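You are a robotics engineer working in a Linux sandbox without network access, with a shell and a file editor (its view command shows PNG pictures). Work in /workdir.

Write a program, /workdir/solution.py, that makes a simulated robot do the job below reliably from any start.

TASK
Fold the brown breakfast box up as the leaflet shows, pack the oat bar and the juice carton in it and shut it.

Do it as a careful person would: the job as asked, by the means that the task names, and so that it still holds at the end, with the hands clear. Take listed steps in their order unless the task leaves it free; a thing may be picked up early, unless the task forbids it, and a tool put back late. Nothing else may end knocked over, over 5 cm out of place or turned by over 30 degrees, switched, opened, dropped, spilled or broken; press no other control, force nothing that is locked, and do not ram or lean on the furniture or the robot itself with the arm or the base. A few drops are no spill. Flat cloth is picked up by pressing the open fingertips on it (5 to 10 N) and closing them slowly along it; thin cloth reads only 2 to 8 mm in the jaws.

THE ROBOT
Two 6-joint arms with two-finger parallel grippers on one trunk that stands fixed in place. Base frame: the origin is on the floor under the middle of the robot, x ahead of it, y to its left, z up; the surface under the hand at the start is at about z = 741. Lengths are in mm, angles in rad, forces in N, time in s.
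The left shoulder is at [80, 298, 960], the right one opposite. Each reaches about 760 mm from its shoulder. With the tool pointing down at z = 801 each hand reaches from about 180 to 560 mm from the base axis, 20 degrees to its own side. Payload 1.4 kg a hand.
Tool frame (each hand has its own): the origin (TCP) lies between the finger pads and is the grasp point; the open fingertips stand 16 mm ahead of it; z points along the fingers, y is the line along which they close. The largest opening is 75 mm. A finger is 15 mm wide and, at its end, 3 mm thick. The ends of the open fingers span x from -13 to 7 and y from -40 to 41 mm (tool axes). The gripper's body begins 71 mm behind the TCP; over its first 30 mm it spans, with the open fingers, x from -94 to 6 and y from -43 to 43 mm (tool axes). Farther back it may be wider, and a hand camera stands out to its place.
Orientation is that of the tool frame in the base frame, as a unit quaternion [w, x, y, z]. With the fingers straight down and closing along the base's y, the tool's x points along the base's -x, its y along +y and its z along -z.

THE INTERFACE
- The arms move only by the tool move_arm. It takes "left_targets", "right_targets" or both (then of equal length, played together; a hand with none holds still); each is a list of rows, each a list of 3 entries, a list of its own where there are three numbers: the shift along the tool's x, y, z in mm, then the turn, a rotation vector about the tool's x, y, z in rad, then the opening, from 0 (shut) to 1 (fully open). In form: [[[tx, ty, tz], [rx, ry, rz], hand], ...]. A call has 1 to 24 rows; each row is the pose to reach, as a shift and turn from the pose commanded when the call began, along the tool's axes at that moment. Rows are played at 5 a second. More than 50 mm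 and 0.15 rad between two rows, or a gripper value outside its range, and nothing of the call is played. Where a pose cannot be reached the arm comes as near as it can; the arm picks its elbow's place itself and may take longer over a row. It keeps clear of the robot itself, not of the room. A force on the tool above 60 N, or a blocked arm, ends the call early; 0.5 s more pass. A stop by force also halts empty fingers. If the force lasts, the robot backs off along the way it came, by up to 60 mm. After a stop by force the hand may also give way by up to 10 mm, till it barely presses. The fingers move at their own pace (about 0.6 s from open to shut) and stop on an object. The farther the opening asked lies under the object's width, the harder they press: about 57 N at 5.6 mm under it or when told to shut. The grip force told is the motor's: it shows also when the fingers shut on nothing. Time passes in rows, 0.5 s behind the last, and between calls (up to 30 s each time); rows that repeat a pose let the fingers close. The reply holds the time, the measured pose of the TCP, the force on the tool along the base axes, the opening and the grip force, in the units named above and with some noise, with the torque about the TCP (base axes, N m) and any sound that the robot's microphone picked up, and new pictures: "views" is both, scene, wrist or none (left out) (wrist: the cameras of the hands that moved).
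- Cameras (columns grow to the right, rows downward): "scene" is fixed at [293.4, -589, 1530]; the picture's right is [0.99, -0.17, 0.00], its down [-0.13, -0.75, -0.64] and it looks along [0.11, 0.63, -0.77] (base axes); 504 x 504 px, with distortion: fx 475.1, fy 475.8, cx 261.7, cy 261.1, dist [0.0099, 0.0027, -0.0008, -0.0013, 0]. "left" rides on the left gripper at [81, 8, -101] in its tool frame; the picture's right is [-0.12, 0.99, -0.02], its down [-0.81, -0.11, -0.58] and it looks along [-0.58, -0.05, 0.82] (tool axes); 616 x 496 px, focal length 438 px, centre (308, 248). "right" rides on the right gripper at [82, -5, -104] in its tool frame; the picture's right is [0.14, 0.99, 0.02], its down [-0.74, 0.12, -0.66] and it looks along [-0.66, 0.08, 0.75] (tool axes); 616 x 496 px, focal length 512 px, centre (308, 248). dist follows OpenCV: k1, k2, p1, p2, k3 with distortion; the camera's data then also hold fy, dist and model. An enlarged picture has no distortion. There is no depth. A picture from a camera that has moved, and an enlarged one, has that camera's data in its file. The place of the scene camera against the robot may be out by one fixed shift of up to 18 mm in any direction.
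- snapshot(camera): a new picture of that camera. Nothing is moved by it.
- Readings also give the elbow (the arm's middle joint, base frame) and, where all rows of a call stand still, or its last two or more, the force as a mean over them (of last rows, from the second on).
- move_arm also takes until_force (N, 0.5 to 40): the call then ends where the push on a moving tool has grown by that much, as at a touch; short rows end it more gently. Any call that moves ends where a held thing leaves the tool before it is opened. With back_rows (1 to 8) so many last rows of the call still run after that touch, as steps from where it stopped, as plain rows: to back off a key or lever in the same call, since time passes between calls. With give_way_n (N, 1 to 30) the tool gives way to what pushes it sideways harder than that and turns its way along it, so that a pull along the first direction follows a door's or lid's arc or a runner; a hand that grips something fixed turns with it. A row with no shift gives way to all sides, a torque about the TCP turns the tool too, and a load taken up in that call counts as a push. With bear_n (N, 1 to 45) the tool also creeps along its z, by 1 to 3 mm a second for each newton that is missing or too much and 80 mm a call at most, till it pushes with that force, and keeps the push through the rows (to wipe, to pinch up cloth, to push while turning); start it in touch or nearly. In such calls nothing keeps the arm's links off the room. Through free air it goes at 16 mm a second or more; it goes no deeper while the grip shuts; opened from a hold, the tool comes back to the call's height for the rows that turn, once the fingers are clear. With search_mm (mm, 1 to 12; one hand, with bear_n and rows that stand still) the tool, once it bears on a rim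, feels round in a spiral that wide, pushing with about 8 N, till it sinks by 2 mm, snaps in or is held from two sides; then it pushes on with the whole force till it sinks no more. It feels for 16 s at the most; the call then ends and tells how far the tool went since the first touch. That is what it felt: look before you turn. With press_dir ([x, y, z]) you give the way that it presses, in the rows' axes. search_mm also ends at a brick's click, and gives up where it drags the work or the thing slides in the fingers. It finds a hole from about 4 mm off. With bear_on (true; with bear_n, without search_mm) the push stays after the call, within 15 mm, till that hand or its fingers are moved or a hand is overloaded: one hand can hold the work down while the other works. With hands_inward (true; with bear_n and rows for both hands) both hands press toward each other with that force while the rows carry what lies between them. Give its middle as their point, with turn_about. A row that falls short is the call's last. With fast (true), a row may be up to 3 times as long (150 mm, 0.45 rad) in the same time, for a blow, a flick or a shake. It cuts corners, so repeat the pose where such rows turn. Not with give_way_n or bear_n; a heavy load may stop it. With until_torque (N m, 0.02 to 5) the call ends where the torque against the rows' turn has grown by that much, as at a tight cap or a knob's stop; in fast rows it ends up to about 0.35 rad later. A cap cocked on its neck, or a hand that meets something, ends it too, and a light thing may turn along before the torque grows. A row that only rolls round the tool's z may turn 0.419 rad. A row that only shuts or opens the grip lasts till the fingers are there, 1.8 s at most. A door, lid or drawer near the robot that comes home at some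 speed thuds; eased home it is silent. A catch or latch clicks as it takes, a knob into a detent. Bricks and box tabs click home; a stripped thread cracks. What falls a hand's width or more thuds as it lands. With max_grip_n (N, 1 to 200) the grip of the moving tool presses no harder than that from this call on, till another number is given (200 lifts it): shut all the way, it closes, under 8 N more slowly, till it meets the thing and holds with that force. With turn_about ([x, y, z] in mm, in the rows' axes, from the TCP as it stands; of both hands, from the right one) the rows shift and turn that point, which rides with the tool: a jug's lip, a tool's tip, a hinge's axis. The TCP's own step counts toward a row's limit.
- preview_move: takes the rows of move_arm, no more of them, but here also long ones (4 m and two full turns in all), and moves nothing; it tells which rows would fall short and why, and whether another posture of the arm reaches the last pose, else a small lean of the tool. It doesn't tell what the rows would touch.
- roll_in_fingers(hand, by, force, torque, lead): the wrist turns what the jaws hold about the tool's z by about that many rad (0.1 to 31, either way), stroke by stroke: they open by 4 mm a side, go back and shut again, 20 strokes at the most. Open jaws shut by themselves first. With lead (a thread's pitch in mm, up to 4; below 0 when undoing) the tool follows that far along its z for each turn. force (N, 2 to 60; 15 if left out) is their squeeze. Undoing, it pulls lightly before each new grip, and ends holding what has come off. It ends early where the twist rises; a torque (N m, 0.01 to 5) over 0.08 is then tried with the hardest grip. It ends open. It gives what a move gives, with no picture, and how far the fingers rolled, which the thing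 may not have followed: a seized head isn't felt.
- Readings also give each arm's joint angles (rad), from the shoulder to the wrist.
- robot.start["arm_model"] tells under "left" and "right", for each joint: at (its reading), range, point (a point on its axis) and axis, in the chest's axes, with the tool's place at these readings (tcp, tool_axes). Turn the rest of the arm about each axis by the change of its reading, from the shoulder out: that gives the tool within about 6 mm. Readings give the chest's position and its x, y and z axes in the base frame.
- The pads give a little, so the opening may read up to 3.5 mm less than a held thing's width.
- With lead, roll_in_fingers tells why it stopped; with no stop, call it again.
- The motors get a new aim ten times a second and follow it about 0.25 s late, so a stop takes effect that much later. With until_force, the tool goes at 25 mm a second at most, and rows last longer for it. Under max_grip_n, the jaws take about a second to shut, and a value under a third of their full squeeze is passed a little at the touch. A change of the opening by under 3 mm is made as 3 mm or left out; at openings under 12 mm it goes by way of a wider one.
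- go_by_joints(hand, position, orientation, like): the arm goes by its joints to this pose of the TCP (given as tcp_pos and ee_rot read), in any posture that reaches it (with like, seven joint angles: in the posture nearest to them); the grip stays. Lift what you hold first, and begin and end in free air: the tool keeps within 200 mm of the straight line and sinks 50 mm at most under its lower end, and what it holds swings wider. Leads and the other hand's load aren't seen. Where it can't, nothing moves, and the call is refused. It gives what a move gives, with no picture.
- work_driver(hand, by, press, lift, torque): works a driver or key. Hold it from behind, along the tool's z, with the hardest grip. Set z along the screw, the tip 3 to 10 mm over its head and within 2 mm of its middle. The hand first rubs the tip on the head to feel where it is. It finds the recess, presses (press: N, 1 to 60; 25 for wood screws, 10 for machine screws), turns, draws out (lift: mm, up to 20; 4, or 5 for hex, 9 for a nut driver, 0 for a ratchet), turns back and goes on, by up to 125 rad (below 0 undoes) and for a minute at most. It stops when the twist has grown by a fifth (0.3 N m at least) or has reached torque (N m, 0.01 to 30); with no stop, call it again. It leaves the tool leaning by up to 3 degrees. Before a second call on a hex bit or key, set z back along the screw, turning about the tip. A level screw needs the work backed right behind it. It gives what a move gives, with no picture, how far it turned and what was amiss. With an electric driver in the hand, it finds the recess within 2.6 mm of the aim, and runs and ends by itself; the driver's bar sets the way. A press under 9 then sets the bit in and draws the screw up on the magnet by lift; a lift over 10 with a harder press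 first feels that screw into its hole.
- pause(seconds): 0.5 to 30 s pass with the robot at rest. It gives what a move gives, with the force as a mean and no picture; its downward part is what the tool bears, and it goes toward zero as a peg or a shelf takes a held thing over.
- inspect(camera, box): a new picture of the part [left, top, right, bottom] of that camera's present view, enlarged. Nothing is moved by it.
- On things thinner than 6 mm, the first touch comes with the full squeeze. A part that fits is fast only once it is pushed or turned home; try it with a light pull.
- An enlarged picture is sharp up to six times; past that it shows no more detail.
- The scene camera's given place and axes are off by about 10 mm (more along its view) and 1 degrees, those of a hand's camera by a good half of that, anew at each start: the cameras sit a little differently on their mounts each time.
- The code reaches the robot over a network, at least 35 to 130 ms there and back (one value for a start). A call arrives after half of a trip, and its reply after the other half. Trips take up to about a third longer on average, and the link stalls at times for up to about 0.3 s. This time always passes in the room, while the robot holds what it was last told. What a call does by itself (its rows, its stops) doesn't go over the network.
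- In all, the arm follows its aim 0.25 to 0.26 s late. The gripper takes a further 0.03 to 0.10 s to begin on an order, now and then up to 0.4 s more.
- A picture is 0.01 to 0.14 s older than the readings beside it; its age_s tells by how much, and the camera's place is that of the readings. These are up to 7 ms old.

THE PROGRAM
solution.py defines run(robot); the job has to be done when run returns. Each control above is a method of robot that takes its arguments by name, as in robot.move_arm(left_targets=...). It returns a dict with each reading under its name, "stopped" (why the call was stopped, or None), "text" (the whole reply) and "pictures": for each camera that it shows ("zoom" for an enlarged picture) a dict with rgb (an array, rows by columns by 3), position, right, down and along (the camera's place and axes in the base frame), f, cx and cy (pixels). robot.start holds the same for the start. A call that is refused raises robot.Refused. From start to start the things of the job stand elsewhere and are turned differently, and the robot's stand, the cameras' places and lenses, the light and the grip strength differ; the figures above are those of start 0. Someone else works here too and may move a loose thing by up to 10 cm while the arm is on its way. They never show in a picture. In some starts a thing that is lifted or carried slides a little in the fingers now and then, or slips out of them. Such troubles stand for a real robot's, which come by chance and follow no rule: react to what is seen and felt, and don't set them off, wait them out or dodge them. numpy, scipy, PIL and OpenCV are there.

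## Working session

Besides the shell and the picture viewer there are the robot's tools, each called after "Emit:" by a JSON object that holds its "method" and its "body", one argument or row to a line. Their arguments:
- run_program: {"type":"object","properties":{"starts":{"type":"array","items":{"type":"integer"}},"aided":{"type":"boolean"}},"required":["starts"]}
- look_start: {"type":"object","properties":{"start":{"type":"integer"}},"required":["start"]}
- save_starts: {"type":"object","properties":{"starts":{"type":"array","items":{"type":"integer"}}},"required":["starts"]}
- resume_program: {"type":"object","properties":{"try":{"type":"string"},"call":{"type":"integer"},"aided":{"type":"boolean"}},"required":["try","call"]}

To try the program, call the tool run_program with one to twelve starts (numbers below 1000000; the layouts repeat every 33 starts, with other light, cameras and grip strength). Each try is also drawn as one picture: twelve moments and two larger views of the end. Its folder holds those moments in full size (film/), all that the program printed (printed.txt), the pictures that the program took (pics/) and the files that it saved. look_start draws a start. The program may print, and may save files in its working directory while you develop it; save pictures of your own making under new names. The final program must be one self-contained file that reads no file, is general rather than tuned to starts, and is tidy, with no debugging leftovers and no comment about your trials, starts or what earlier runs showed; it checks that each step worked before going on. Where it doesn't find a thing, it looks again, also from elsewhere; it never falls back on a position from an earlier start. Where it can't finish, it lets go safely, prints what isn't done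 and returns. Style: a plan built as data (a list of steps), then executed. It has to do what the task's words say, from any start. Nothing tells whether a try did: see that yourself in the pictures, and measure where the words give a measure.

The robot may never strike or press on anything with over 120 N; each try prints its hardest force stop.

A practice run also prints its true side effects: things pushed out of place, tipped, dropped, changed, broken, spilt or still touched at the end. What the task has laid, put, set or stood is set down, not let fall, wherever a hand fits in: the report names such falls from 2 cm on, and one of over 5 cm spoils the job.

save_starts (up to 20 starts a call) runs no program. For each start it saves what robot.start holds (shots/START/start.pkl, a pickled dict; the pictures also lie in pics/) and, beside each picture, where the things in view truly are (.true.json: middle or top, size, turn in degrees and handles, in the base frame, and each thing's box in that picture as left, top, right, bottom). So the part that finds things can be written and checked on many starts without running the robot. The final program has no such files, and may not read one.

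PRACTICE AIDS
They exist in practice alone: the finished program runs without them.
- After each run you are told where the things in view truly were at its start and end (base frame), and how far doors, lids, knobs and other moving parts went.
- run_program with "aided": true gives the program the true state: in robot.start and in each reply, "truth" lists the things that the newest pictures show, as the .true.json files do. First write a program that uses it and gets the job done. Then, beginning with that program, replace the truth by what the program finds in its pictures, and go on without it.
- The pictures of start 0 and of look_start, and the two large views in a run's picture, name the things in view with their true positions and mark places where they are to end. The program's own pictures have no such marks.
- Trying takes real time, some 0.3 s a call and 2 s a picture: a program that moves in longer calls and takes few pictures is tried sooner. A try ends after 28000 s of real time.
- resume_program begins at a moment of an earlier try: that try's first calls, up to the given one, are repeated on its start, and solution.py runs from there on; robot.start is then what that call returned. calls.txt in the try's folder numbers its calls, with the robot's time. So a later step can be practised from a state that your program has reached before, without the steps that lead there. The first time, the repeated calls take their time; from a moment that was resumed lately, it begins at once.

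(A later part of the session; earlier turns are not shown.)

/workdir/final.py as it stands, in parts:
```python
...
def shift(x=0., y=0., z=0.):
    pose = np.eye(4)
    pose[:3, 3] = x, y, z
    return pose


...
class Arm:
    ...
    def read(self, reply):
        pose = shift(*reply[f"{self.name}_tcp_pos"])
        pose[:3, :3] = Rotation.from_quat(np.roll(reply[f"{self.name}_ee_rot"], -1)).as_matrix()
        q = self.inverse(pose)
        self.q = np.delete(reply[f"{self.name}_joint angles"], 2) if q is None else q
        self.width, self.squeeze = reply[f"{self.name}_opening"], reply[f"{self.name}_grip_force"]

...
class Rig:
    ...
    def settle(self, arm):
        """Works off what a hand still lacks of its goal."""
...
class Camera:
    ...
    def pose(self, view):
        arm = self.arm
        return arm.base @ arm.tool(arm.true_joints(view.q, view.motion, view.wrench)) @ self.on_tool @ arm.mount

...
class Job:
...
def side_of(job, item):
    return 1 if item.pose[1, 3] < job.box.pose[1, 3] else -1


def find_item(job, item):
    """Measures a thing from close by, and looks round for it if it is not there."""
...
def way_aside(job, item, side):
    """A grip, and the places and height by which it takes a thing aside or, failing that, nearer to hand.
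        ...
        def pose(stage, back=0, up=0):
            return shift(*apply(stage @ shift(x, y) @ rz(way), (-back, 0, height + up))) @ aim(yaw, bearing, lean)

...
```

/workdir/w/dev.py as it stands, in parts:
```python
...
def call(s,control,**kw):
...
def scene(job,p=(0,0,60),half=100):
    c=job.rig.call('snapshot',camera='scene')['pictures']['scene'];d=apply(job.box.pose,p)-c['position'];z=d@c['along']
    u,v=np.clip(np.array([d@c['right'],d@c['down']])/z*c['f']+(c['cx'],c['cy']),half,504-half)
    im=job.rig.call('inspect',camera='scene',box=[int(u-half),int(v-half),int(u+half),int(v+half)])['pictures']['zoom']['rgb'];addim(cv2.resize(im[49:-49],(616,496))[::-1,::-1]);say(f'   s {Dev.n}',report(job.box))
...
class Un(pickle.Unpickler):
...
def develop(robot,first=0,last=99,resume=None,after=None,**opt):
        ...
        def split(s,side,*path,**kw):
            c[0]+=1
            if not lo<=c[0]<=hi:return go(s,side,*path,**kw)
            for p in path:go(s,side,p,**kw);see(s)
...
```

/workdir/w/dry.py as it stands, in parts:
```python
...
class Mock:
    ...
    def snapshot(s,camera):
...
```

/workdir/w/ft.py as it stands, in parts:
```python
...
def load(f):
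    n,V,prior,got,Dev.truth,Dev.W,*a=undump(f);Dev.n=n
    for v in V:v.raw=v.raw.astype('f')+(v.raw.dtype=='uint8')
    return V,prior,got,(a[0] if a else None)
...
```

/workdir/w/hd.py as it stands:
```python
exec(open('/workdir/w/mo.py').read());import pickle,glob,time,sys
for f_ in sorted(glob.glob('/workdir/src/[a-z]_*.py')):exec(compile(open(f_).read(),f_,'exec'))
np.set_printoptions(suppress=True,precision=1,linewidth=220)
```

```bash
cd /workdir; cat > solution.py <<'E'
import cv2
def run(robot):
    def mv(o,n=1,**k):
        r=robot.move_arm(right_targets=[[[0,0,0],[0,0,0],o/75]]*n,**k)
        return r['time_s'],r['right_opening'],r['right_grip_force'],'CRACK' if 'crack' in r['text'] else ''
    t=robot.start['time_s'];o=[]
    I=[robot.snapshot(camera='right')['pictures']['right']['rgb']]
    for i in range(10):
        a=mv(0,1,max_grip_n=4);o.append(f"{a[0]-t:.1f}s {a[1]} {a[2]}{a[3]}")
    I+=[robot.snapshot(camera='right')['pictures']['right']['rgb']]
    import numpy as np
    cv2.imwrite('/workdir/w/m.png',np.hstack(I)[::-1,::-1,::-1])
    print(' | '.join(o))
E
```

```text
(no output)
```

Emit:
{"method": "resume_program", "body": {
  "try": "140_start75",
  "call": 111
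}}

```text
start 75: the program ran to its end; ended at 275 s after 12 calls; force stops 0; side effects: togo juice is still touched; picture: runs/142_start75/film.png
truly, at the start (base frame, mm): brown breakfast box middle [447.0, 127.0, 738.0], turned -131.0 degrees; oat bar middle [456.0, 507.0, 745.0], turned -110.0 degrees; brown breakfast box inside top [450.0, 124.0, 739.0], turned -131.0 degrees; juice carton middle [432.0, -228.0, 752.0], turned -33.0 degrees; brown breakfast box right inner wall middle [302.0, -36.0, 738.0], turned to 0.0 degrees (shut 90.0, open 0.0); brown breakfast box right wall top middle [327.0, -8.0, 738.0], turned to 0.0 degrees (shut 90.0, open 0.0); brown breakfast box right outer wall middle [352.0, 20.0, 738.0], turned to 0.0 degrees (shut 90.0, open 0.0); brown breakfast box right front ear middle [283.0, 92.0, 738.0], turned to -0.0 degrees (shut 90.0, open 0.0); brown breakfast box right back ear middle [432.0, -40.0, 738.0], turned to 0.0 degrees (shut 90.0, open 0.0); brown breakfast box front wall middle [371.0, 194.0, 738.0], turned to 0.0 degrees (shut 90.0, open 0.0); brown breakfast box right lid wing middle [516.0, -99.0, 738.0], turned to 0.0 degrees (shut 90.0, open 0.0); brown breakfast box back wall middle [523.0, 60.0, 738.0], turned to -0.0 degrees (shut 90.0, open 0.0); brown breakfast box lid middle [597.0, -6.0, 738.0], turned to 0.0 degrees (shut 90.0, open 0.0); brown breakfast box left front ear middle [461.0, 294.0, 738.0], turned to -0.0 degrees (shut 90.0, open 0.0); brown breakfast box left outer wall middle [541.0, 234.0, 738.0], turned to 0.0 degrees (shut 90.0, open 0.0)
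truly, at the end (base frame, mm): brown breakfast box middle [447.0, 127.0, 738.0], turned -131.0 degrees; oat bar middle [394.0, 362.0, 745.0], turned -169.0 degrees; brown breakfast box inside top [450.0, 124.0, 739.0], turned -131.0 degrees; juice carton middle [433.0, -228.0, 752.0], turned -33.0 degrees; brown breakfast box right lid wing middle [516.0, -99.0, 738.0], turned to 0.0 degrees (shut 90.0, open 0.0); brown breakfast box left front ear middle [461.0, 294.0, 738.0], turned to -0.0 degrees (shut 90.0, open 0.0); brown breakfast box right back ear middle [432.0, -40.0, 738.0], turned to 0.0 degrees (shut 90.0, open 0.0); brown breakfast box front wall middle [371.0, 194.0, 738.0], turned to 0.0 degrees (shut 90.0, open 0.0); brown breakfast box right inner wall middle [302.0, -36.0, 738.0], turned to 0.0 degrees (shut 90.0, open 0.0); brown breakfast box right wall top middle [327.0, -8.0, 738.0], turned to 0.0 degrees (shut 90.0, open 0.0); brown breakfast box left outer wall middle [541.0, 234.0, 738.0], turned to 0.0 degrees (shut 90.0, open 0.0); brown breakfast box right outer wall middle [352.0, 20.0, 738.0], turned to 0.0 degrees (shut 90.0, open 0.0); brown breakfast box left wall top middle [567.0, 263.0, 738.0], turned to 0.0 degrees (shut 90.0, open 0.0); brown breakfast box lid middle [597.0, -6.0, 738.0], turned to 0.0 degrees (shut 90.0, open 0.0); brown breakfast box left inner wall middle [591.0, 291.0, 738.0], turned to 0.0 degrees (shut 90.0, open 0.0); brown breakfast box tuck flap middle [669.0, -69.0, 738.0], turned to -0.0 degrees (shut 90.0, open 0.0)
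truly, parts that move: brown breakfast box right inner wall turns from 90 (shut) to 0 (open) degrees: 0 at the start, 0 to 0 on the way, 0 at the end; brown breakfast box right wall top turns from 90 (shut) to 0 (open) degrees: 0 at the start, 0 to 0 on the way, 0 at the end; brown breakfast box right outer wall turns from 90 (shut) to 0 (open) degrees: 0 at the start, 0 to 0 on the way, 0 at the end; brown breakfast box right front ear turns from 90 (shut) to 0 (open) degrees: -0 at the start, -0 to -0 on the way, -0 at the end; brown breakfast box right back ear turns from 90 (shut) to 0 (open) degrees: 0 at the start, 0 to 0 on the way, 0 at the end; brown breakfast box front wall turns from 90 (shut) to 0 (open) degrees: 0 at the start, 0 to 0 on the way, 0 at the end; brown breakfast box right lid wing turns from 90 (shut) to 0 (open) degrees: 0 at the start, 0 to 0 on the way, 0 at the end; brown breakfast box back wall turns from 90 (shut) to 0 (open) degrees: -0 at the start, -0 to -0 on the way, -0 at the end
2.6s 44.8 4.1 | 3.4s 44.8 4.1 | 4.3s 44.8 4.4 | 5.1s 44.8 4.5 | 6.0s 44.8 4.6 | 6.8s 44.8 4.2 | 7.7s 44.8 4.7 | 8.5s 44.8 3.5 | 9.4s 44.8 4.6 | 10.2s 44.8 4.4
```

View /workdir/w/m.png

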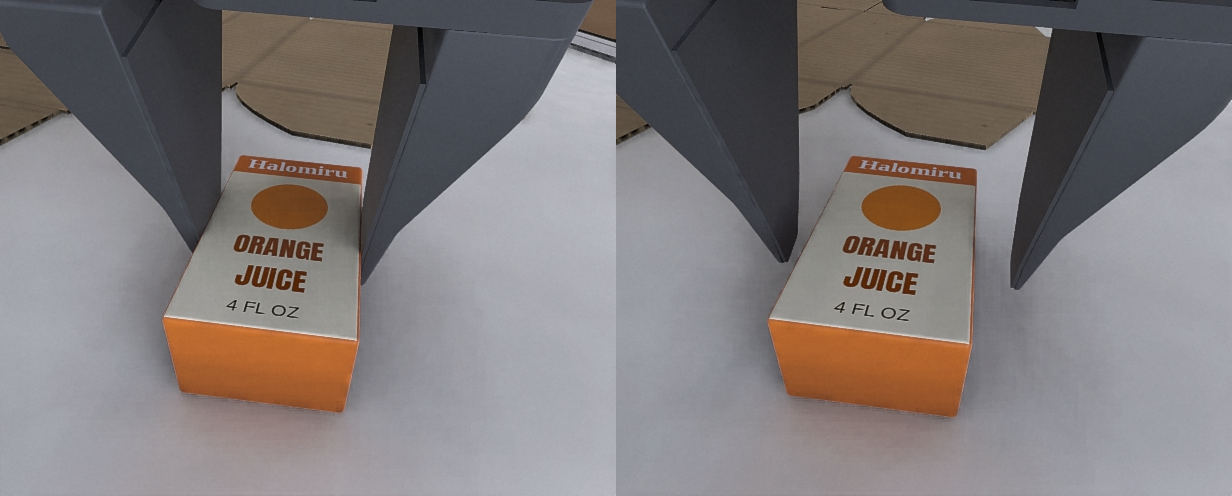

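```bash
cd /workdir; cat > solution.py <<'E'
def run(robot):
    def mv(o,n=1,**k):
        r=robot.move_arm(right_targets=[[[0,0,0],[0,0,0],o/75]]*n,**k)
        return r['time_s'],r['right_opening'],r['right_grip_force'],'CRACK' if 'crack' in r['text'] else ''
    t=robot.start['time_s']
    for n in (1,21):
        o=[]
        for i in range(25):
            a=mv(0,n,max_grip_n=4);o.append(f"{a[0]-t:.1f} {a[1]} {a[2]}{a[3]}")
            if a[3]:break
            mv(69,4);t=mv(69,1,max_grip_n=200)[0]
        print(n,'|'.join(o))
        if a[3]:break
E
```

```text
(no output)
```

Emit:
{"method": "resume_program", "body": {
  "try": "140_start75",
  "call": 111
}}

```text
start 75: the program ran to its end; ended at 617 s after 150 calls; force stops 0; side effects: none; picture: runs/143_start75/film.png
truly, at the start (base frame, mm): brown breakfast box middle [447.0, 127.0, 738.0], turned -131.0 degrees; oat bar middle [456.0, 507.0, 745.0], turned -110.0 degrees; brown breakfast box inside top [450.0, 124.0, 739.0], turned -131.0 degrees; juice carton middle [432.0, -228.0, 752.0], turned -33.0 degrees; brown breakfast box right inner wall middle [302.0, -36.0, 738.0], turned to 0.0 degrees (shut 90.0, open 0.0); brown breakfast box right wall top middle [327.0, -8.0, 738.0], turned to 0.0 degrees (shut 90.0, open 0.0); brown breakfast box right outer wall middle [352.0, 20.0, 738.0], turned to 0.0 degrees (shut 90.0, open 0.0); brown breakfast box right front ear middle [283.0, 92.0, 738.0], turned to -0.0 degrees (shut 90.0, open 0.0); brown breakfast box right back ear middle [432.0, -40.0, 738.0], turned to 0.0 degrees (shut 90.0, open 0.0); brown breakfast box front wall middle [371.0, 194.0, 738.0], turned to 0.0 degrees (shut 90.0, open 0.0);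 brown breakfast box right lid wing middle [516.0, -99.0, 738.0], turned to 0.0 degrees (shut 90.0, open 0.0); brown breakfast box back wall middle [523.0, 60.0, 738.0], turned to -0.0 degrees (shut 90.0, open 0.0); brown breakfast box lid middle [597.0, -6.0, 738.0], turned to 0.0 degrees (shut 90.0, open 0.0); brown breakfast box left front ear middle [461.0, 294.0, 738.0], turned to -0.0 degrees (shut 90.0, open 0.0); brown breakfast box left outer wall middle [541.0, 234.0, 738.0], turned to 0.0 degrees (shut 90.0, open 0.0)
truly, at the end (base frame, mm): brown breakfast box middle [447.0, 127.0, 738.0], turned -131.0 degrees; oat bar middle [394.0, 362.0, 745.0], turned -169.0 degrees; brown breakfast box inside top [450.0, 124.0, 739.0], turned -131.0 degrees; juice carton middle [432.0, -229.0, 752.0], turned -33.0 degrees; brown breakfast box right lid wing middle [516.0, -99.0, 738.0], turned to 0.0 degrees (shut 90.0, open 0.0); brown breakfast box left front ear middle [461.0, 294.0, 738.0], turned to -0.0 degrees (shut 90.0, open 0.0); brown breakfast box right back ear middle [432.0, -40.0, 738.0], turned to 0.0 degrees (shut 90.0, open 0.0); brown breakfast box front wall middle [371.0, 194.0, 738.0], turned to 0.0 degrees (shut 90.0, open 0.0); brown breakfast box right inner wall middle [302.0, -36.0, 738.0], turned to 0.0 degrees (shut 90.0, open 0.0); brown breakfast box right wall top middle [327.0, -8.0, 738.0], turned to 0.0 degrees (shut 90.0, open 0.0); brown breakfast box left outer wall middle [541.0, 234.0, 738.0], turned to 0.0 degrees (shut 90.0, open 0.0); brown breakfast box left wall top middle [567.0, 263.0, 738.0], turned to 0.0 degrees (shut 90.0, open 0.0); brown breakfast box lid middle [597.0, -6.0, 738.0], turned to 0.0 degrees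 (shut 90.0, open 0.0); brown breakfast box left inner wall middle [591.0, 291.0, 738.0], turned to 0.0 degrees (shut 90.0, open 0.0); brown breakfast box tuck flap middle [669.0, -69.0, 738.0], turned to -0.0 degrees (shut 90.0, open 0.0); brown breakfast box back wall middle [523.0, 60.0, 738.0], turned to -0.0 degrees (shut 90.0, open 0.0)
truly, parts that move: brown breakfast box right inner wall turns from 90 (shut) to 0 (open) degrees: 0 at the start, 0 to 0 on the way, 0 at the end; brown breakfast box right wall top turns from 90 (shut) to 0 (open) degrees: 0 at the start, 0 to 0 on the way, 0 at the end; brown breakfast box right outer wall turns from 90 (shut) to 0 (open) degrees: 0 at the start, 0 to 0 on the way, 0 at the end; brown breakfast box right front ear turns from 90 (shut) to 0 (open) degrees: -0 at the start, -0 to -0 on the way, -0 at the end; brown breakfast box right back ear turns from 90 (shut) to 0 (open) degrees: 0 at the start, 0 to 0 on the way, 0 at the end; brown breakfast box front wall turns from 90 (shut) to 0 (open) degrees: 0 at the start, 0 to 0 on the way, 0 at the end; brown breakfast box right lid wing turns from 90 (shut) to 0 (open) degrees: 0 at the start, 0 to 0 on the way, 0 at the end; brown breakfast box back wall turns from 90 (shut) to 0 (open) degrees: -0 at the start, -0 to -0 on the way, -0 at the end
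1 2.2 43.9 8.3|2.6 42.8 4.9|2.4 42.8 5.4|2.5 42.6 5.1|2.8 42.6 5.7|2.5 42.6 5.6|2.4 42.6 5.8|2.6 42.6 5.6|2.6 42.2 7.9|2.4 42.9 3.6|2.4 42.8 4.6|2.4 42.8 4.7|2.7 42.8 5.9|2.6 42.6 5.3|2.6 42.6 5.6|2.6 42.2 8.1|2.5 42.9 3.7|2.6 42.4 7.5|2.6 42.6 6.1|2.6 42.9 3.5|2.6 42.8 4.7|2.6 42.4 7.2|2.5 42.9 3.5|2.6 42.4 7.8|2.6 42.9 4.1
21 6.6 42.4 7.4|6.6 42.6 6.3|6.6 42.9 3.4|6.6 42.4 7.3|6.6 42.9 3.1|6.6 42.9 3.7|6.6 42.4 8.0|6.4 42.9 3.7|6.6 42.8 4.7|6.6 42.8 5.4|6.5 42.6 5.5|6.5 42.6 5.5|6.6 42.6 5.8|6.5 42.6 5.3|6.5 42.6 5.6|6.7 42.2 8.6|6.5 42.9 3.3|6.5 42.8 4.2|6.6 42.4 7.8|6.6 42.4 6.3|6.7 42.6 5.7|6.7 42.2 8.1|6.6 42.4 6.8|6.6 42.6 6.7|6.6 42.2 8.6
```

```bash
cd /workdir; cat > solution.py <<'E'
import numpy as np
def run(robot):
    def mv(o,n=1,**k):
        r=robot.move_arm(right_targets=[[[0,0,0],[0,0,0],o/75]]*n,**k)
        return r['time_s'],r['right_opening'],r['right_grip_force'],'CRACK' if 'crack' in r['text'] else ''
    o=[];mv(52,2)
    for w in np.arange(47,30,-.7):
        a=mv(w,3);o.append(f"{w:.1f}: {a[1]} {a[2]}{a[3]}")
        if a[3]:break
        mv(w+4,1)
    print(' | '.join(o))
E
```

```text
(no output)
```

Emit:
{"method": "resume_program", "body": {
  "try": "140_start75",
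  "call": 111
}}

```text
start 75: the program ran to its end; ended at 274 s after 8 calls; force stops 0; side effects: togo juice broken; picture: runs/144_start75/film.png
truly, at the start (base frame, mm): brown breakfast box middle [447.0, 127.0, 738.0], turned -131.0 degrees; oat bar middle [456.0, 507.0, 745.0], turned -110.0 degrees; brown breakfast box inside top [450.0, 124.0, 739.0], turned -131.0 degrees; juice carton middle [432.0, -228.0, 752.0], turned -33.0 degrees; brown breakfast box right inner wall middle [302.0, -36.0, 738.0], turned to 0.0 degrees (shut 90.0, open 0.0); brown breakfast box right wall top middle [327.0, -8.0, 738.0], turned to 0.0 degrees (shut 90.0, open 0.0); brown breakfast box right outer wall middle [352.0, 20.0, 738.0], turned to 0.0 degrees (shut 90.0, open 0.0); brown breakfast box right front ear middle [283.0, 92.0, 738.0], turned to -0.0 degrees (shut 90.0, open 0.0); brown breakfast box right back ear middle [432.0, -40.0, 738.0], turned to 0.0 degrees (shut 90.0, open 0.0); brown breakfast box front wall middle [371.0, 194.0, 738.0], turned to 0.0 degrees (shut 90.0, open 0.0); brown breakfast box right lid wing middle [516.0, -99.0, 738.0], turned to 0.0 degrees (shut 90.0, open 0.0); brown breakfast box back wall middle [523.0, 60.0, 738.0], turned to -0.0 degrees (shut 90.0, open 0.0); brown breakfast box lid middle [597.0, -6.0, 738.0], turned to 0.0 degrees (shut 90.0, open 0.0); brown breakfast box left front ear middle [461.0, 294.0, 738.0], turned to -0.0 degrees (shut 90.0, open 0.0); brown breakfast box left outer wall middle [541.0, 234.0, 738.0], turned to 0.0 degrees (shut 90.0, open 0.0)
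truly, at the end (base frame, mm): brown breakfast box middle [447.0, 127.0, 738.0], turned -131.0 degrees; oat bar middle [394.0, 362.0, 745.0], turned -169.0 degrees; brown breakfast box inside top [450.0, 124.0, 739.0], turned -131.0 degrees; juice carton middle [433.0, -229.0, 752.0], turned -33.0 degrees; brown breakfast box right lid wing middle [516.0, -99.0, 738.0], turned to 0.0 degrees (shut 90.0, open 0.0); brown breakfast box left front ear middle [461.0, 294.0, 738.0], turned to -0.0 degrees (shut 90.0, open 0.0); brown breakfast box right back ear middle [432.0, -40.0, 738.0], turned to 0.0 degrees (shut 90.0, open 0.0); brown breakfast box front wall middle [371.0, 194.0, 738.0], turned to 0.0 degrees (shut 90.0, open 0.0); brown breakfast box right inner wall middle [302.0, -36.0, 738.0], turned to 0.0 degrees (shut 90.0, open 0.0); brown breakfast box right wall top middle [327.0, -8.0, 738.0], turned to 0.0 degrees (shut 90.0, open 0.0); brown breakfast box left outer wall middle [541.0, 234.0, 738.0], turned to 0.0 degrees (shut 90.0, open 0.0); brown breakfast box right outer wall middle [352.0, 20.0, 738.0], turned to 0.0 degrees (shut 90.0, open 0.0); brown breakfast box left wall top middle [567.0, 263.0, 738.0], turned to 0.0 degrees (shut 90.0, open 0.0); brown breakfast box lid middle [597.0, -6.0, 738.0], turned to 0.0 degrees (shut 90.0, open 0.0); brown breakfast box left inner wall middle [591.0, 291.0, 738.0], turned to 0.0 degrees (shut 90.0, open 0.0); brown breakfast box tuck flap middle [669.0, -69.0, 738.0], turned to -0.0 degrees (shut 90.0, open 0.0)
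truly, parts that move: brown breakfast box right inner wall turns from 90 (shut) to 0 (open) degrees: 0 at the start, 0 to 0 on the way, 0 at the end; brown breakfast box right wall top turns from 90 (shut) to 0 (open) degrees: 0 at the start, 0 to 0 on the way, 0 at the end; brown breakfast box right outer wall turns from 90 (shut) to 0 (open) degrees: 0 at the start, 0 to 0 on the way, 0 at the end; brown breakfast box right front ear turns from 90 (shut) to 0 (open) degrees: -0 at the start, -0 to -0 on the way, -0 at the end; brown breakfast box right back ear turns from 90 (shut) to 0 (open) degrees: 0 at the start, 0 to 0 on the way, 0 at the end; brown breakfast box front wall turns from 90 (shut) to 0 (open) degrees: 0 at the start, 0 to 0 on the way, 0 at the end; brown breakfast box right lid wing turns from 90 (shut) to 0 (open) degrees: 0 at the start, 0 to 0 on the way, 0 at the end; brown breakfast box back wall turns from 90 (shut) to 0 (open) degrees: -0 at the start, -0 to -0 on the way, -0 at the end
47.0: 46.9 0.4 | 46.3: 46.0 0.3 | 45.6: 46.0 0.0 | 44.9: 44.8 0.0CRACK
```

```bash
cd /workdir; cat > solution.py <<'E'
def run(robot):
    def mv(o,n=1,**k):
        r=robot.move_arm(right_targets=[[[0,0,0],[0,0,0],o/75]]*n,**k)
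        return r['time_s'],r['right_opening'],r['right_grip_force'],'CRACK' if 'crack' in r['text'] else ''
    t=robot.start['time_s']
    for g in (1,2,3):
        o=[]
        for i in range(14):
            b=mv(0,1,max_grip_n=g);a=mv(0,20);o.append(f"({b[1]}) "*(i<2)+f"{a[1]} {a[2]}{a[3]}{b[3]}")
            if a[3] or b[3]:break
            mv(69+i*.37,4);t=mv(69+i*.37,1,max_grip_n=200)[0]
        print(g,'|'.join(o))
        if a[3] or b[3]:break
E
```

```text
(no output)
```

Emit:
{"method": "resume_program", "body": {
  "try": "140_start75",
  "call": 111
}}

```text
start 75: the program ran to its end; ended at 300 s after 14 calls; force stops 0; side effects: togo juice broken; togo juice is still touched; picture: runs/145_start75/film.png
truly, at the start (base frame, mm): brown breakfast box middle [447.0, 127.0, 738.0], turned -131.0 degrees; oat bar middle [456.0, 507.0, 745.0], turned -110.0 degrees; brown breakfast box inside top [450.0, 124.0, 739.0], turned -131.0 degrees; juice carton middle [432.0, -228.0, 752.0], turned -33.0 degrees; brown breakfast box right inner wall middle [302.0, -36.0, 738.0], turned to 0.0 degrees (shut 90.0, open 0.0); brown breakfast box right wall top middle [327.0, -8.0, 738.0], turned to 0.0 degrees (shut 90.0, open 0.0); brown breakfast box right outer wall middle [352.0, 20.0, 738.0], turned to 0.0 degrees (shut 90.0, open 0.0); brown breakfast box right front ear middle [283.0, 92.0, 738.0], turned to -0.0 degrees (shut 90.0, open 0.0); brown breakfast box right back ear middle [432.0, -40.0, 738.0], turned to 0.0 degrees (shut 90.0, open 0.0); brown breakfast box front wall middle [371.0, 194.0, 738.0], turned to 0.0 degrees (shut 90.0, open 0.0); brown breakfast box right lid wing middle [516.0, -99.0, 738.0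], turned to 0.0 degrees (shut 90.0, open 0.0); brown breakfast box back wall middle [523.0, 60.0, 738.0], turned to -0.0 degrees (shut 90.0, open 0.0); brown breakfast box lid middle [597.0, -6.0, 738.0], turned to 0.0 degrees (shut 90.0, open 0.0); brown breakfast box left front ear middle [461.0, 294.0, 738.0], turned to -0.0 degrees (shut 90.0, open 0.0); brown breakfast box left outer wall middle [541.0, 234.0, 738.0], turned to 0.0 degrees (shut 90.0, open 0.0)
truly, at the end (base frame, mm): brown breakfast box middle [447.0, 127.0, 738.0], turned -131.0 degrees; oat bar middle [394.0, 362.0, 745.0], turned -169.0 degrees; brown breakfast box inside top [450.0, 124.0, 739.0], turned -131.0 degrees; juice carton middle [432.0, -228.0, 752.0], turned -33.0 degrees; brown breakfast box right lid wing middle [516.0, -99.0, 738.0], turned to 0.0 degrees (shut 90.0, open 0.0); brown breakfast box left front ear middle [461.0, 294.0, 738.0], turned to -0.0 degrees (shut 90.0, open 0.0); brown breakfast box front wall middle [371.0, 194.0, 738.0], turned to 0.0 degrees (shut 90.0, open 0.0); brown breakfast box right inner wall middle [302.0, -36.0, 738.0], turned to 0.0 degrees (shut 90.0, open 0.0); brown breakfast box right wall top middle [327.0, -8.0, 738.0], turned to 0.0 degrees (shut 90.0, open 0.0); brown breakfast box left outer wall middle [541.0, 234.0, 738.0], turned to 0.0 degrees (shut 90.0, open 0.0); brown breakfast box right outer wall middle [352.0, 20.0, 738.0], turned to 0.0 degrees (shut 90.0, open 0.0); brown breakfast box left wall top middle [567.0, 263.0, 738.0], turned to 0.0 degrees (shut 90.0, open 0.0); brown breakfast box lid middle [597.0, -6.0, 738.0], turned to 0.0 degrees (shut 90.0, open 0.0); brown breakfast box left inner wall middle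 [591.0, 291.0, 738.0], turned to 0.0 degrees (shut 90.0, open 0.0); brown breakfast box tuck flap middle [669.0, -69.0, 738.0], turned to -0.0 degrees (shut 90.0, open 0.0); brown breakfast box back wall middle [523.0, 60.0, 738.0], turned to -0.0 degrees (shut 90.0, open 0.0)
truly, parts that move: brown breakfast box right inner wall turns from 90 (shut) to 0 (open) degrees: 0 at the start, 0 to 0 on the way, 0 at the end; brown breakfast box right wall top turns from 90 (shut) to 0 (open) degrees: 0 at the start, 0 to 0 on the way, 0 at the end; brown breakfast box right outer wall turns from 90 (shut) to 0 (open) degrees: 0 at the start, 0 to 0 on the way, 0 at the end; brown breakfast box right front ear turns from 90 (shut) to 0 (open) degrees: -0 at the start, -0 to -0 on the way, -0 at the end; brown breakfast box right back ear turns from 90 (shut) to 0 (open) degrees: 0 at the start, 0 to 0 on the way, 0 at the end; brown breakfast box front wall turns from 90 (shut) to 0 (open) degrees: 0 at the start, 0 to 0 on the way, 0 at the end; brown breakfast box right lid wing turns from 90 (shut) to 0 (open) degrees: 0 at the start, 0 to 0 on the way, 0 at the end; brown breakfast box back wall turns from 90 (shut) to 0 (open) degrees: -0 at the start, -0 to -0 on the way, -0 at the end
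1 (45.2) 45.2 1.9|(45.4) 45.4 0.9|45.8 0.4|37.2 5.1CRACK
```

```bash
cd /workdir; cat runs/145_start75/calls.txt | tail -15 | tr '\n' ';'; cat > solution.py <<'E'
def run(robot):
    def mv(o,n=1,x=0,**k):
        r=robot.move_arm(right_targets=[[[x,0,0],[0,0,0],o/75]]*n,**k)
        return r['time_s'],r['right_opening'],r['right_grip_force'],'CRACK' if 'crack' in r['text'] else ''
    for g in (1,2,4):
        t=mv(69,1,max_grip_n=g)[0];o=[]
        for i in range(20):
            b=mv(0,1);a=mv(0,5);o.append(f"{b[0]-t:.1f} "+f"({b[1]}{b[3]}) "*(a[1]!=b[1] or b[3]>'')+f"{a[1]} {a[2]}{a[3]}")
            if a[3] or b[3]:break
            mv(69+i*.27,4);t=mv(69+i*.27,1)[0]
        print(g,'|'.join(o))
        if a[3] or b[3]:break
E
```

```text
111 264.2 s move_arm;112 266.4 s move_arm;113 271.0 s move_arm;114 272.7 s move_arm;115 273.5 s move_arm;116 276.0 s move_arm;117 280.6 s move_arm;118 282.3 s move_arm;119 283.1 s move_arm;120 285.6 s move_arm;121 290.2 s move_arm;122 291.8 s move_arm;123 292.7 s move_arm;124 294.9 s move_arm;125 299.6 s move_arm;
```

Emit:
{"method": "resume_program", "body": {
  "try": "140_start75",
  "call": 111
}}

```text
start 75: the program ran to its end; ended at 303 s after 23 calls; force stops 0; side effects: togo juice broken; togo juice is still touched; picture: runs/146_start75/film.png
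truly, at the start (base frame, mm): brown breakfast box middle [447.0, 127.0, 738.0], turned -131.0 degrees; oat bar middle [456.0, 507.0, 745.0], turned -110.0 degrees; brown breakfast box inside top [450.0, 124.0, 739.0], turned -131.0 degrees; juice carton middle [432.0, -228.0, 752.0], turned -33.0 degrees; brown breakfast box right inner wall middle [302.0, -36.0, 738.0], turned to 0.0 degrees (shut 90.0, open 0.0); brown breakfast box right wall top middle [327.0, -8.0, 738.0], turned to 0.0 degrees (shut 90.0, open 0.0); brown breakfast box right outer wall middle [352.0, 20.0, 738.0], turned to 0.0 degrees (shut 90.0, open 0.0); brown breakfast box right front ear middle [283.0, 92.0, 738.0], turned to -0.0 degrees (shut 90.0, open 0.0); brown breakfast box right back ear middle [432.0, -40.0, 738.0], turned to 0.0 degrees (shut 90.0, open 0.0); brown breakfast box front wall middle [371.0, 194.0, 738.0], turned to 0.0 degrees (shut 90.0, open 0.0); brown breakfast box right lid wing middle [516.0, -99.0, 738.0], turned to 0.0 degrees (shut 90.0, open 0.0); brown breakfast box back wall middle [523.0, 60.0, 738.0], turned to -0.0 degrees (shut 90.0, open 0.0); brown breakfast box lid middle [597.0, -6.0, 738.0], turned to 0.0 degrees (shut 90.0, open 0.0); brown breakfast box left front ear middle [461.0, 294.0, 738.0], turned to -0.0 degrees (shut 90.0, open 0.0); brown breakfast box left outer wall middle [541.0, 234.0, 738.0], turned to 0.0 degrees (shut 90.0, open 0.0)
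truly, at the end (base frame, mm): brown breakfast box middle [447.0, 127.0, 738.0], turned -131.0 degrees; oat bar middle [394.0, 362.0, 745.0], turned -169.0 degrees; brown breakfast box inside top [450.0, 124.0, 739.0], turned -131.0 degrees; juice carton middle [432.0, -229.0, 752.0], turned -33.0 degrees; brown breakfast box right lid wing middle [516.0, -99.0, 738.0], turned to 0.0 degrees (shut 90.0, open 0.0); brown breakfast box left front ear middle [461.0, 294.0, 738.0], turned to -0.0 degrees (shut 90.0, open 0.0); brown breakfast box front wall middle [371.0, 194.0, 738.0], turned to 0.0 degrees (shut 90.0, open 0.0); brown breakfast box right inner wall middle [302.0, -36.0, 738.0], turned to 0.0 degrees (shut 90.0, open 0.0); brown breakfast box right wall top middle [327.0, -8.0, 738.0], turned to 0.0 degrees (shut 90.0, open 0.0); brown breakfast box left outer wall middle [541.0, 234.0, 738.0], turned to 0.0 degrees (shut 90.0, open 0.0); brown breakfast box right outer wall middle [352.0, 20.0, 738.0], turned to 0.0 degrees (shut 90.0, open 0.0); brown breakfast box left wall top middle [567.0, 263.0, 738.0], turned to 0.0 degrees (shut 90.0, open 0.0); brown breakfast box lid middle [597.0, -6.0, 738.0], turned to 0.0 degrees (shut 90.0, open 0.0); brown breakfast box left inner wall middle [591.0, 291.0, 738.0], turned to 0.0 degrees (shut 90.0, open 0.0); brown breakfast box tuck flap middle [669.0, -69.0, 738.0], turned to -0.0 degrees (shut 90.0, open 0.0); brown breakfast box back wall middle [523.0, 60.0, 738.0], turned to -0.0 degrees (shut 90.0, open 0.0)
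truly, parts that move: brown breakfast box right inner wall turns from 90 (shut) to 0 (open) degrees: 0 at the start, 0 to 0 on the way, 0 at the end; brown breakfast box right wall top turns from 90 (shut) to 0 (open) degrees: 0 at the start, 0 to 0 on the way, 0 at the end; brown breakfast box right outer wall turns from 90 (shut) to 0 (open) degrees: 0 at the start, 0 to 0 on the way, 0 at the end; brown breakfast box right front ear turns from 90 (shut) to 0 (open) degrees: -0 at the start, -0 to -0 on the way, -0 at the end; brown breakfast box right back ear turns from 90 (shut) to 0 (open) degrees: 0 at the start, 0 to 0 on the way, 0 at the end; brown breakfast box front wall turns from 90 (shut) to 0 (open) degrees: 0 at the start, 0 to 0 on the way, 0 at the end; brown breakfast box right lid wing turns from 90 (shut) to 0 (open) degrees: 0 at the start, 0 to 0 on the way, 0 at the end; brown breakfast box back wall turns from 90 (shut) to 0 (open) degrees: -0 at the start, -0 to -0 on the way, -0 at the end
1 2.4 45.2 1.8|2.4 45.4 1.4|2.5 45.0 3.2|2.4 45.4 1.9|2.4 (45.6) 45.4 1.3|3.3 (40.5CRACK) 36.9 6.2
```

```bash
cd /workdir; ls runs/140_start75/pics | sed -n '60,110p' | tr '\n' ' '; python - <<'E'
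import json,glob
f=sorted(glob.glob('/workdir/shots/9/pics/*scene.true.json')+glob.glob('/workdir/shots/9/*scene.true.json'));print(f)
T=json.load(open(f[0]))
T=T if isinstance(T,list) else T.get('things',T)
for t in T:
    if 'juice' in t['name'] or 'oat' in t['name']:print(t)
E
```

```text
087_left.png 090_left.json 090_left.png 092_left.json 092_left.png 095_left.json 095_left.png 097_left.json 097_left.png 100_left.json 100_left.png 102_left.json 102_left.png 105_left.json 105_left.png 109_left.json 109_left.png 112_left.json 112_left.png 114_left.json 114_left.png 125_left.json 125_left.png 129_left.json 129_left.png 131_right.json 131_right.png 134_right.json 134_right.png 137_right.json 137_right.png 146_right.json 146_right.png 149_right.json 149_right.png 151_right.json 151_right.png 169_right.json 169_right.png 172_right.json 172_right.png 174_left.json 174_left.png 176_left.json 176_left.png 178_right.json 178_right.png 181_right.json 181_right.png 184_right.json 184_right.png ['/workdir/shots/9/pics/000_scene.true.json']
{'name': 'oat bar', 'centre': [456.0, 507.0, 745.0], 'size': [112.0, 39.0, 17.0], 'yaw': -110.0, 'tilt': 0, 'foot_top_z': [736.0, 753.0], 'box': [204, 396, 258, 465]}
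{'name': 'juice carton', 'centre': [432.0, -228.0, 752.0], 'size': [46.0, 78.0, 31.0], 'yaw': -33.0, 'tilt': 0, 'foot_top_z': [736.0, 767.0], 'box': [287, 152, 303, 171]}
```

```bash
cd /workdir; ls runs/140_start75/pics | grep png | sed -n '58,100p' | tr '\n' ' '
```

```text
198_right.png 207_right.png 210_right.png 213_right.png 221_right.png 224_right.png 227_right.png 244_right.png 246_right.png 248_left.png 250_left.png 252_right.png 256_right.png 258_right.png 270_right.png 272_right.png 274_right.png 276_left.png 284_right.png 286_left.png 293_right.png 295_left.png 297_left.png 300_left.png 302_left.png 305_left.png 308_left.png 310_left.png 322_left.png 324_left.png 326_right.png 328_right.png 330_right.png 332_right.png 335_left.png 344_right.png 354_left.png 356_left.png 367_right.png 370_right.png 381_right.png 383_right.png 393_right.png 
```

```bash
cd /workdir; python - <<'E'
import glob,cv2,numpy as np
F=sorted(glob.glob('/workdir/runs/140_start75/pics/*.png'))
print([f.split('/')[-1][:5] for f in F[:62]])
sel=[f for f in F if f.split('/')[-1][:3] in('131','134','137','146','149','151')]
I=[cv2.imread(f)[::-1,::-1] for f in sel]
cv2.imwrite('/workdir/w/m.png',cv2.resize(np.vstack([np.hstack(I[:3]),np.hstack(I[3:])]),None,fx=.8,fy=.8))
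E
```

```text
['000_l', '000_r', '000_s', '008_r', '010_r', '013_r', '015_r', '019_l', '022_l', '024_l', '027_l', '032_r', '035_r', '039_r', '042_r', '045_r', '047_r', '050_r', '052_r', '055_r', '058_r', '060_r', '064_r', '066_r', '074_l', '076_l', '080_l', '082_l', '085_l', '087_l', '090_l', '092_l', '095_l', '097_l', '100_l', '102_l', '105_l', '109_l', '112_l', '114_l', '125_l', '129_l', '131_r', '134_r', '137_r', '146_r', '149_r', '151_r', '169_r', '172_r', '174_l', '176_l', '178_r', '181_r', '184_r', '193_r', '196_r', '198_r', '207_r', '210_r', '213_r', '221_r']
```

View /workdir/w/m.png

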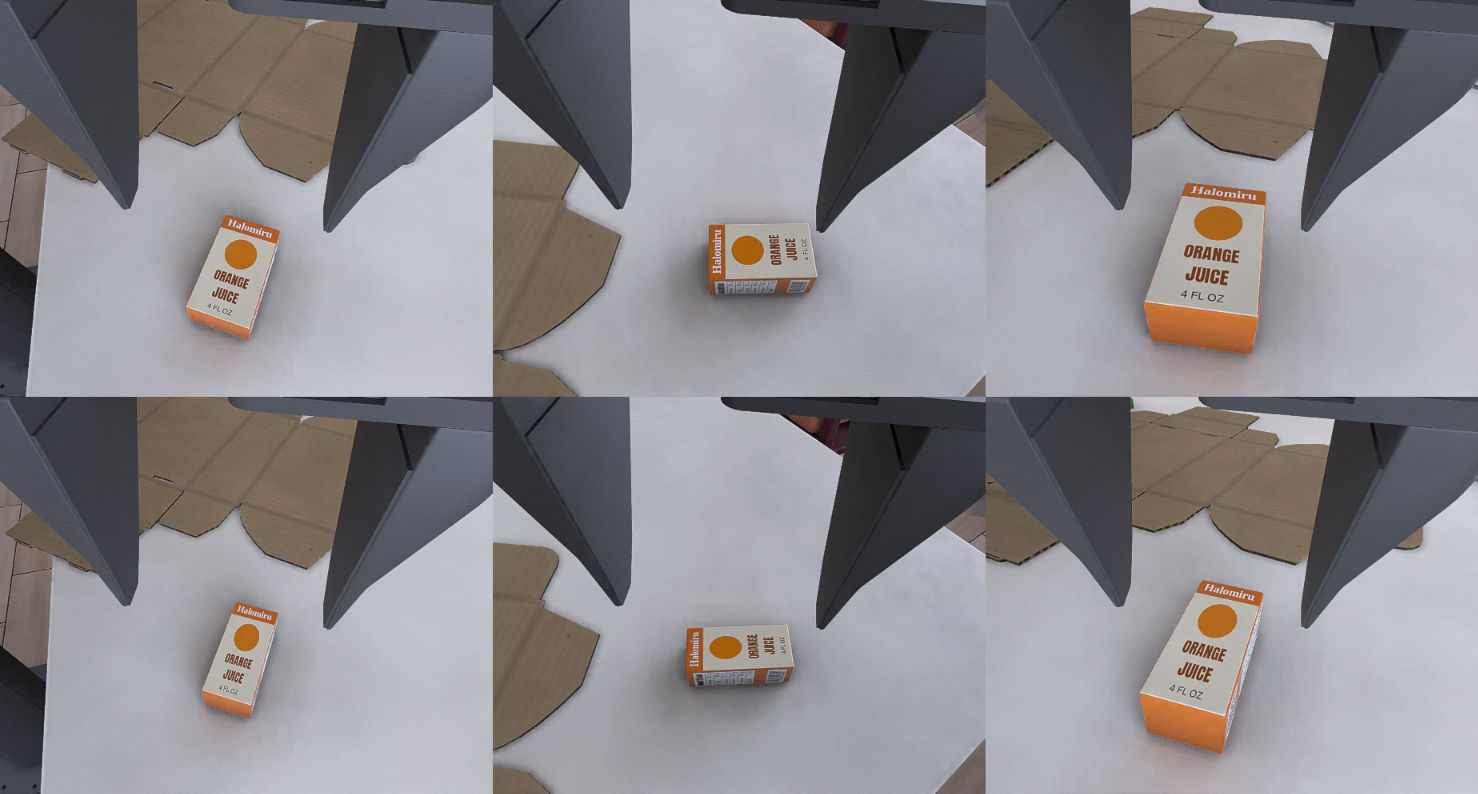

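```bash
cd /workdir; cat > solution.py <<'E'
def run(robot):
    def mv(o,n=1,z=0,**k):
        r=robot.move_arm(right_targets=[[[0,0,z],[0,0,0],o/75]]*n,**k)
        return r['right_tcp_pos'][2],r['right_opening'],r['right_grip_force'],'CRACK' if 'crack' in r['text'] else ''
    z0=robot.start['right_tcp_pos'][2]
    mv(69,2,-25);mv(69,2,17)
    for dz in (0,3,3,2):
        z=mv(69,2,dz,max_grip_n=4)[0];o=[]
        for i in range(22):
            b=mv(0,3);o.append(f"{b[1]} {b[2]}{b[3]}")
            if b[3]:break
            mv(60+i*.27,2)
        print(round(z-z0,1),'|'.join(o))
        if b[3]:break
E
```

```text
(no output)
```

Emit:
{"method": "resume_program", "body": {
  "try": "140_start75",
  "call": 111
}}

```text
start 75: the program ran to its end; ended at 834 s after 182 calls; force stops 0; side effects: none; picture: runs/147_start75/film.png
truly, at the start (base frame, mm): brown breakfast box middle [447.0, 127.0, 738.0], turned -131.0 degrees; oat bar middle [456.0, 507.0, 745.0], turned -110.0 degrees; brown breakfast box inside top [450.0, 124.0, 739.0], turned -131.0 degrees; juice carton middle [432.0, -228.0, 752.0], turned -33.0 degrees; brown breakfast box right inner wall middle [302.0, -36.0, 738.0], turned to 0.0 degrees (shut 90.0, open 0.0); brown breakfast box right wall top middle [327.0, -8.0, 738.0], turned to 0.0 degrees (shut 90.0, open 0.0); brown breakfast box right outer wall middle [352.0, 20.0, 738.0], turned to 0.0 degrees (shut 90.0, open 0.0); brown breakfast box right front ear middle [283.0, 92.0, 738.0], turned to -0.0 degrees (shut 90.0, open 0.0); brown breakfast box right back ear middle [432.0, -40.0, 738.0], turned to 0.0 degrees (shut 90.0, open 0.0); brown breakfast box front wall middle [371.0, 194.0, 738.0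], turned to 0.0 degrees (shut 90.0, open 0.0); brown breakfast box right lid wing middle [516.0, -99.0, 738.0], turned to 0.0 degrees (shut 90.0, open 0.0); brown breakfast box back wall middle [523.0, 60.0, 738.0], turned to -0.0 degrees (shut 90.0, open 0.0); brown breakfast box lid middle [597.0, -6.0, 738.0], turned to 0.0 degrees (shut 90.0, open 0.0); brown breakfast box left front ear middle [461.0, 294.0, 738.0], turned to -0.0 degrees (shut 90.0, open 0.0); brown breakfast box left outer wall middle [541.0, 234.0, 738.0], turned to 0.0 degrees (shut 90.0, open 0.0)
truly, at the end (base frame, mm): brown breakfast box middle [447.0, 127.0, 738.0], turned -131.0 degrees; oat bar middle [394.0, 362.0, 745.0], turned -169.0 degrees; brown breakfast box inside top [450.0, 124.0, 739.0], turned -131.0 degrees; juice carton middle [432.0, -228.0, 752.0], turned -33.0 degrees; brown breakfast box right lid wing middle [516.0, -99.0, 738.0], turned to 0.0 degrees (shut 90.0, open 0.0); brown breakfast box left front ear middle [461.0, 294.0, 738.0], turned to -0.0 degrees (shut 90.0, open 0.0); brown breakfast box right back ear middle [432.0, -40.0, 738.0], turned to 0.0 degrees (shut 90.0, open 0.0); brown breakfast box front wall middle [371.0, 194.0, 738.0], turned to 0.0 degrees (shut 90.0, open 0.0); brown breakfast box right inner wall middle [302.0, -36.0, 738.0], turned to 0.0 degrees (shut 90.0, open 0.0); brown breakfast box right wall top middle [327.0, -8.0, 738.0], turned to 0.0 degrees (shut 90.0, open 0.0); brown breakfast box left outer wall middle [541.0, 234.0, 738.0], turned to 0.0 degrees (shut 90.0, open 0.0); brown breakfast box right outer wall middle [352.0, 20.0, 738.0], turned to 0.0 degrees (shut 90.0, open 0.0); brown breakfast box left wall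 top middle [567.0, 263.0, 738.0], turned to 0.0 degrees (shut 90.0, open 0.0); brown breakfast box lid middle [597.0, -6.0, 738.0], turned to 0.0 degrees (shut 90.0, open 0.0); brown breakfast box left inner wall middle [591.0, 291.0, 738.0], turned to 0.0 degrees (shut 90.0, open 0.0); brown breakfast box tuck flap middle [669.0, -69.0, 738.0], turned to -0.0 degrees (shut 90.0, open 0.0)
truly, parts that move: brown breakfast box right inner wall turns from 90 (shut) to 0 (open) degrees: 0 at the start, 0 to 0 on the way, 0 at the end; brown breakfast box right wall top turns from 90 (shut) to 0 (open) degrees: 0 at the start, 0 to 0 on the way, 0 at the end; brown breakfast box right outer wall turns from 90 (shut) to 0 (open) degrees: 0 at the start, 0 to 0 on the way, 0 at the end; brown breakfast box right front ear turns from 90 (shut) to 0 (open) degrees: -0 at the start, -0 to -0 on the way, -0 at the end; brown breakfast box right back ear turns from 90 (shut) to 0 (open) degrees: 0 at the start, 0 to 0 on the way, 0 at the end; brown breakfast box front wall turns from 90 (shut) to 0 (open) degrees: 0 at the start, 0 to 0 on the way, 0 at the end; brown breakfast box right lid wing turns from 90 (shut) to 0 (open) degrees: 0 at the start, 0 to 0 on the way, 0 at the end; brown breakfast box back wall turns from 90 (shut) to 0 (open) degrees: -0 at the start, -0 to -0 on the way, -0 at the end
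26.5 0.0 11.0|0.0 18.1|0.9 0.0|0.6 0.0|0.0 0.0|0.0 24.5|0.0 19.7|0.0 24.3|0.0 9.3|0.0 33.0|0.0 8.8|0.0 0.1|0.0 0.1|0.0 43.3|0.0 42.9|0.0 35.8|0.6 0.1|0.0 27.0|0.0 11.8|0.0 7.4|0.0 10.6|0.0 25.9
26.4 0.0 12.2|0.0 3.8|0.0 9.8|0.0 0.1|0.0 0.1|0.0 29.9|0.0 29.6|0.0 43.0|0.0 42.8|0.0 11.5|0.0 33.0|0.6 0.0|0.0 0.1|0.0 0.1|0.0 14.0|0.0 40.7|0.0 42.1|0.0 30.6|0.0 35.7|0.0 15.2|0.0 12.1|0.0 28.8
24.0 0.0 14.5|0.0 43.5|0.0 43.1|0.0 43.3|0.0 0.0|0.0 43.6|0.0 16.3|0.0 14.0|0.0 29.7|0.0 29.0|0.0 20.7|0.0 27.1|0.0 20.3|0.0 16.2|0.0 8.6|0.0 43.3|0.0 1.7|0.0 35.5|0.0 37.0|0.0 19.3|0.0 15.7|0.0 4.2
21.6 0.0 21.3|0.0 0.0|0.0 14.2|0.0 0.3|0.0 27.7|0.0 23.8|0.0 30.7|0.0 11.4|0.0 32.7|0.0 7.7|0.0 0.5|0.0 5.8|0.0 7.2|0.0 7.1|0.6 0.1|0.0 43.0|0.0 0.0|0.0 16.1|0.4 0.1|0.0 23.3|0.0 36.6|0.0 32.5
```

```bash
cd /workdir; cat > w/grips.py <<'E'
def grip_test(job,cases,count=20):
    item=job.items['juice carton'];find_item(job,item);side=side_of(job,item);arm=job.arms[side]
    grip=way_aside(job,item,side)[0];opening=min(item.size[1]+24,FULL)
    print('lean',np.degrees(np.arccos(-grip[2,2])).round(),'z',grip[2,3].round(1),item.size)
    def mv(o,n=1,**k):
        r=job.rig.call('move_arm',**{arm.name+'_targets':[[[0,0,0],[0,0,0],o/75]]*n},**k);return 'crack' in r['text']
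    job.fly(side,item.pose@grip@shift(z=-45),opening)
    for up,g in cases:
        job.go(side,shift(z=25)@grip,shift(z=up)@grip,frame=item.pose,speed=50);job.rig.settle(arm);o=[]
        e=(arm.tip()-arm.goal)[2,3]
        for i in range(count):
            c=mv(0,3,max_grip_n=g);o.append(f"{arm.width} {arm.squeeze}"+'CRACK'*c)
            if c:break
            mv(opening-9+i*.27,2)
        print(up,g,round(e,1),'|'.join(o))
        if c:break
E
cat > solution.py <<'E'
exec(open('/workdir/w/dev.py').read());exec(open('/workdir/w/grips.py').read())
def run(robot):develop(robot,first=2,last=2,resume=('140_start75',101),after=lambda j:grip_test(j,[(8,4),(5,4),(2.5,4),(0,4)]))
E
```

```text
(no output)
```

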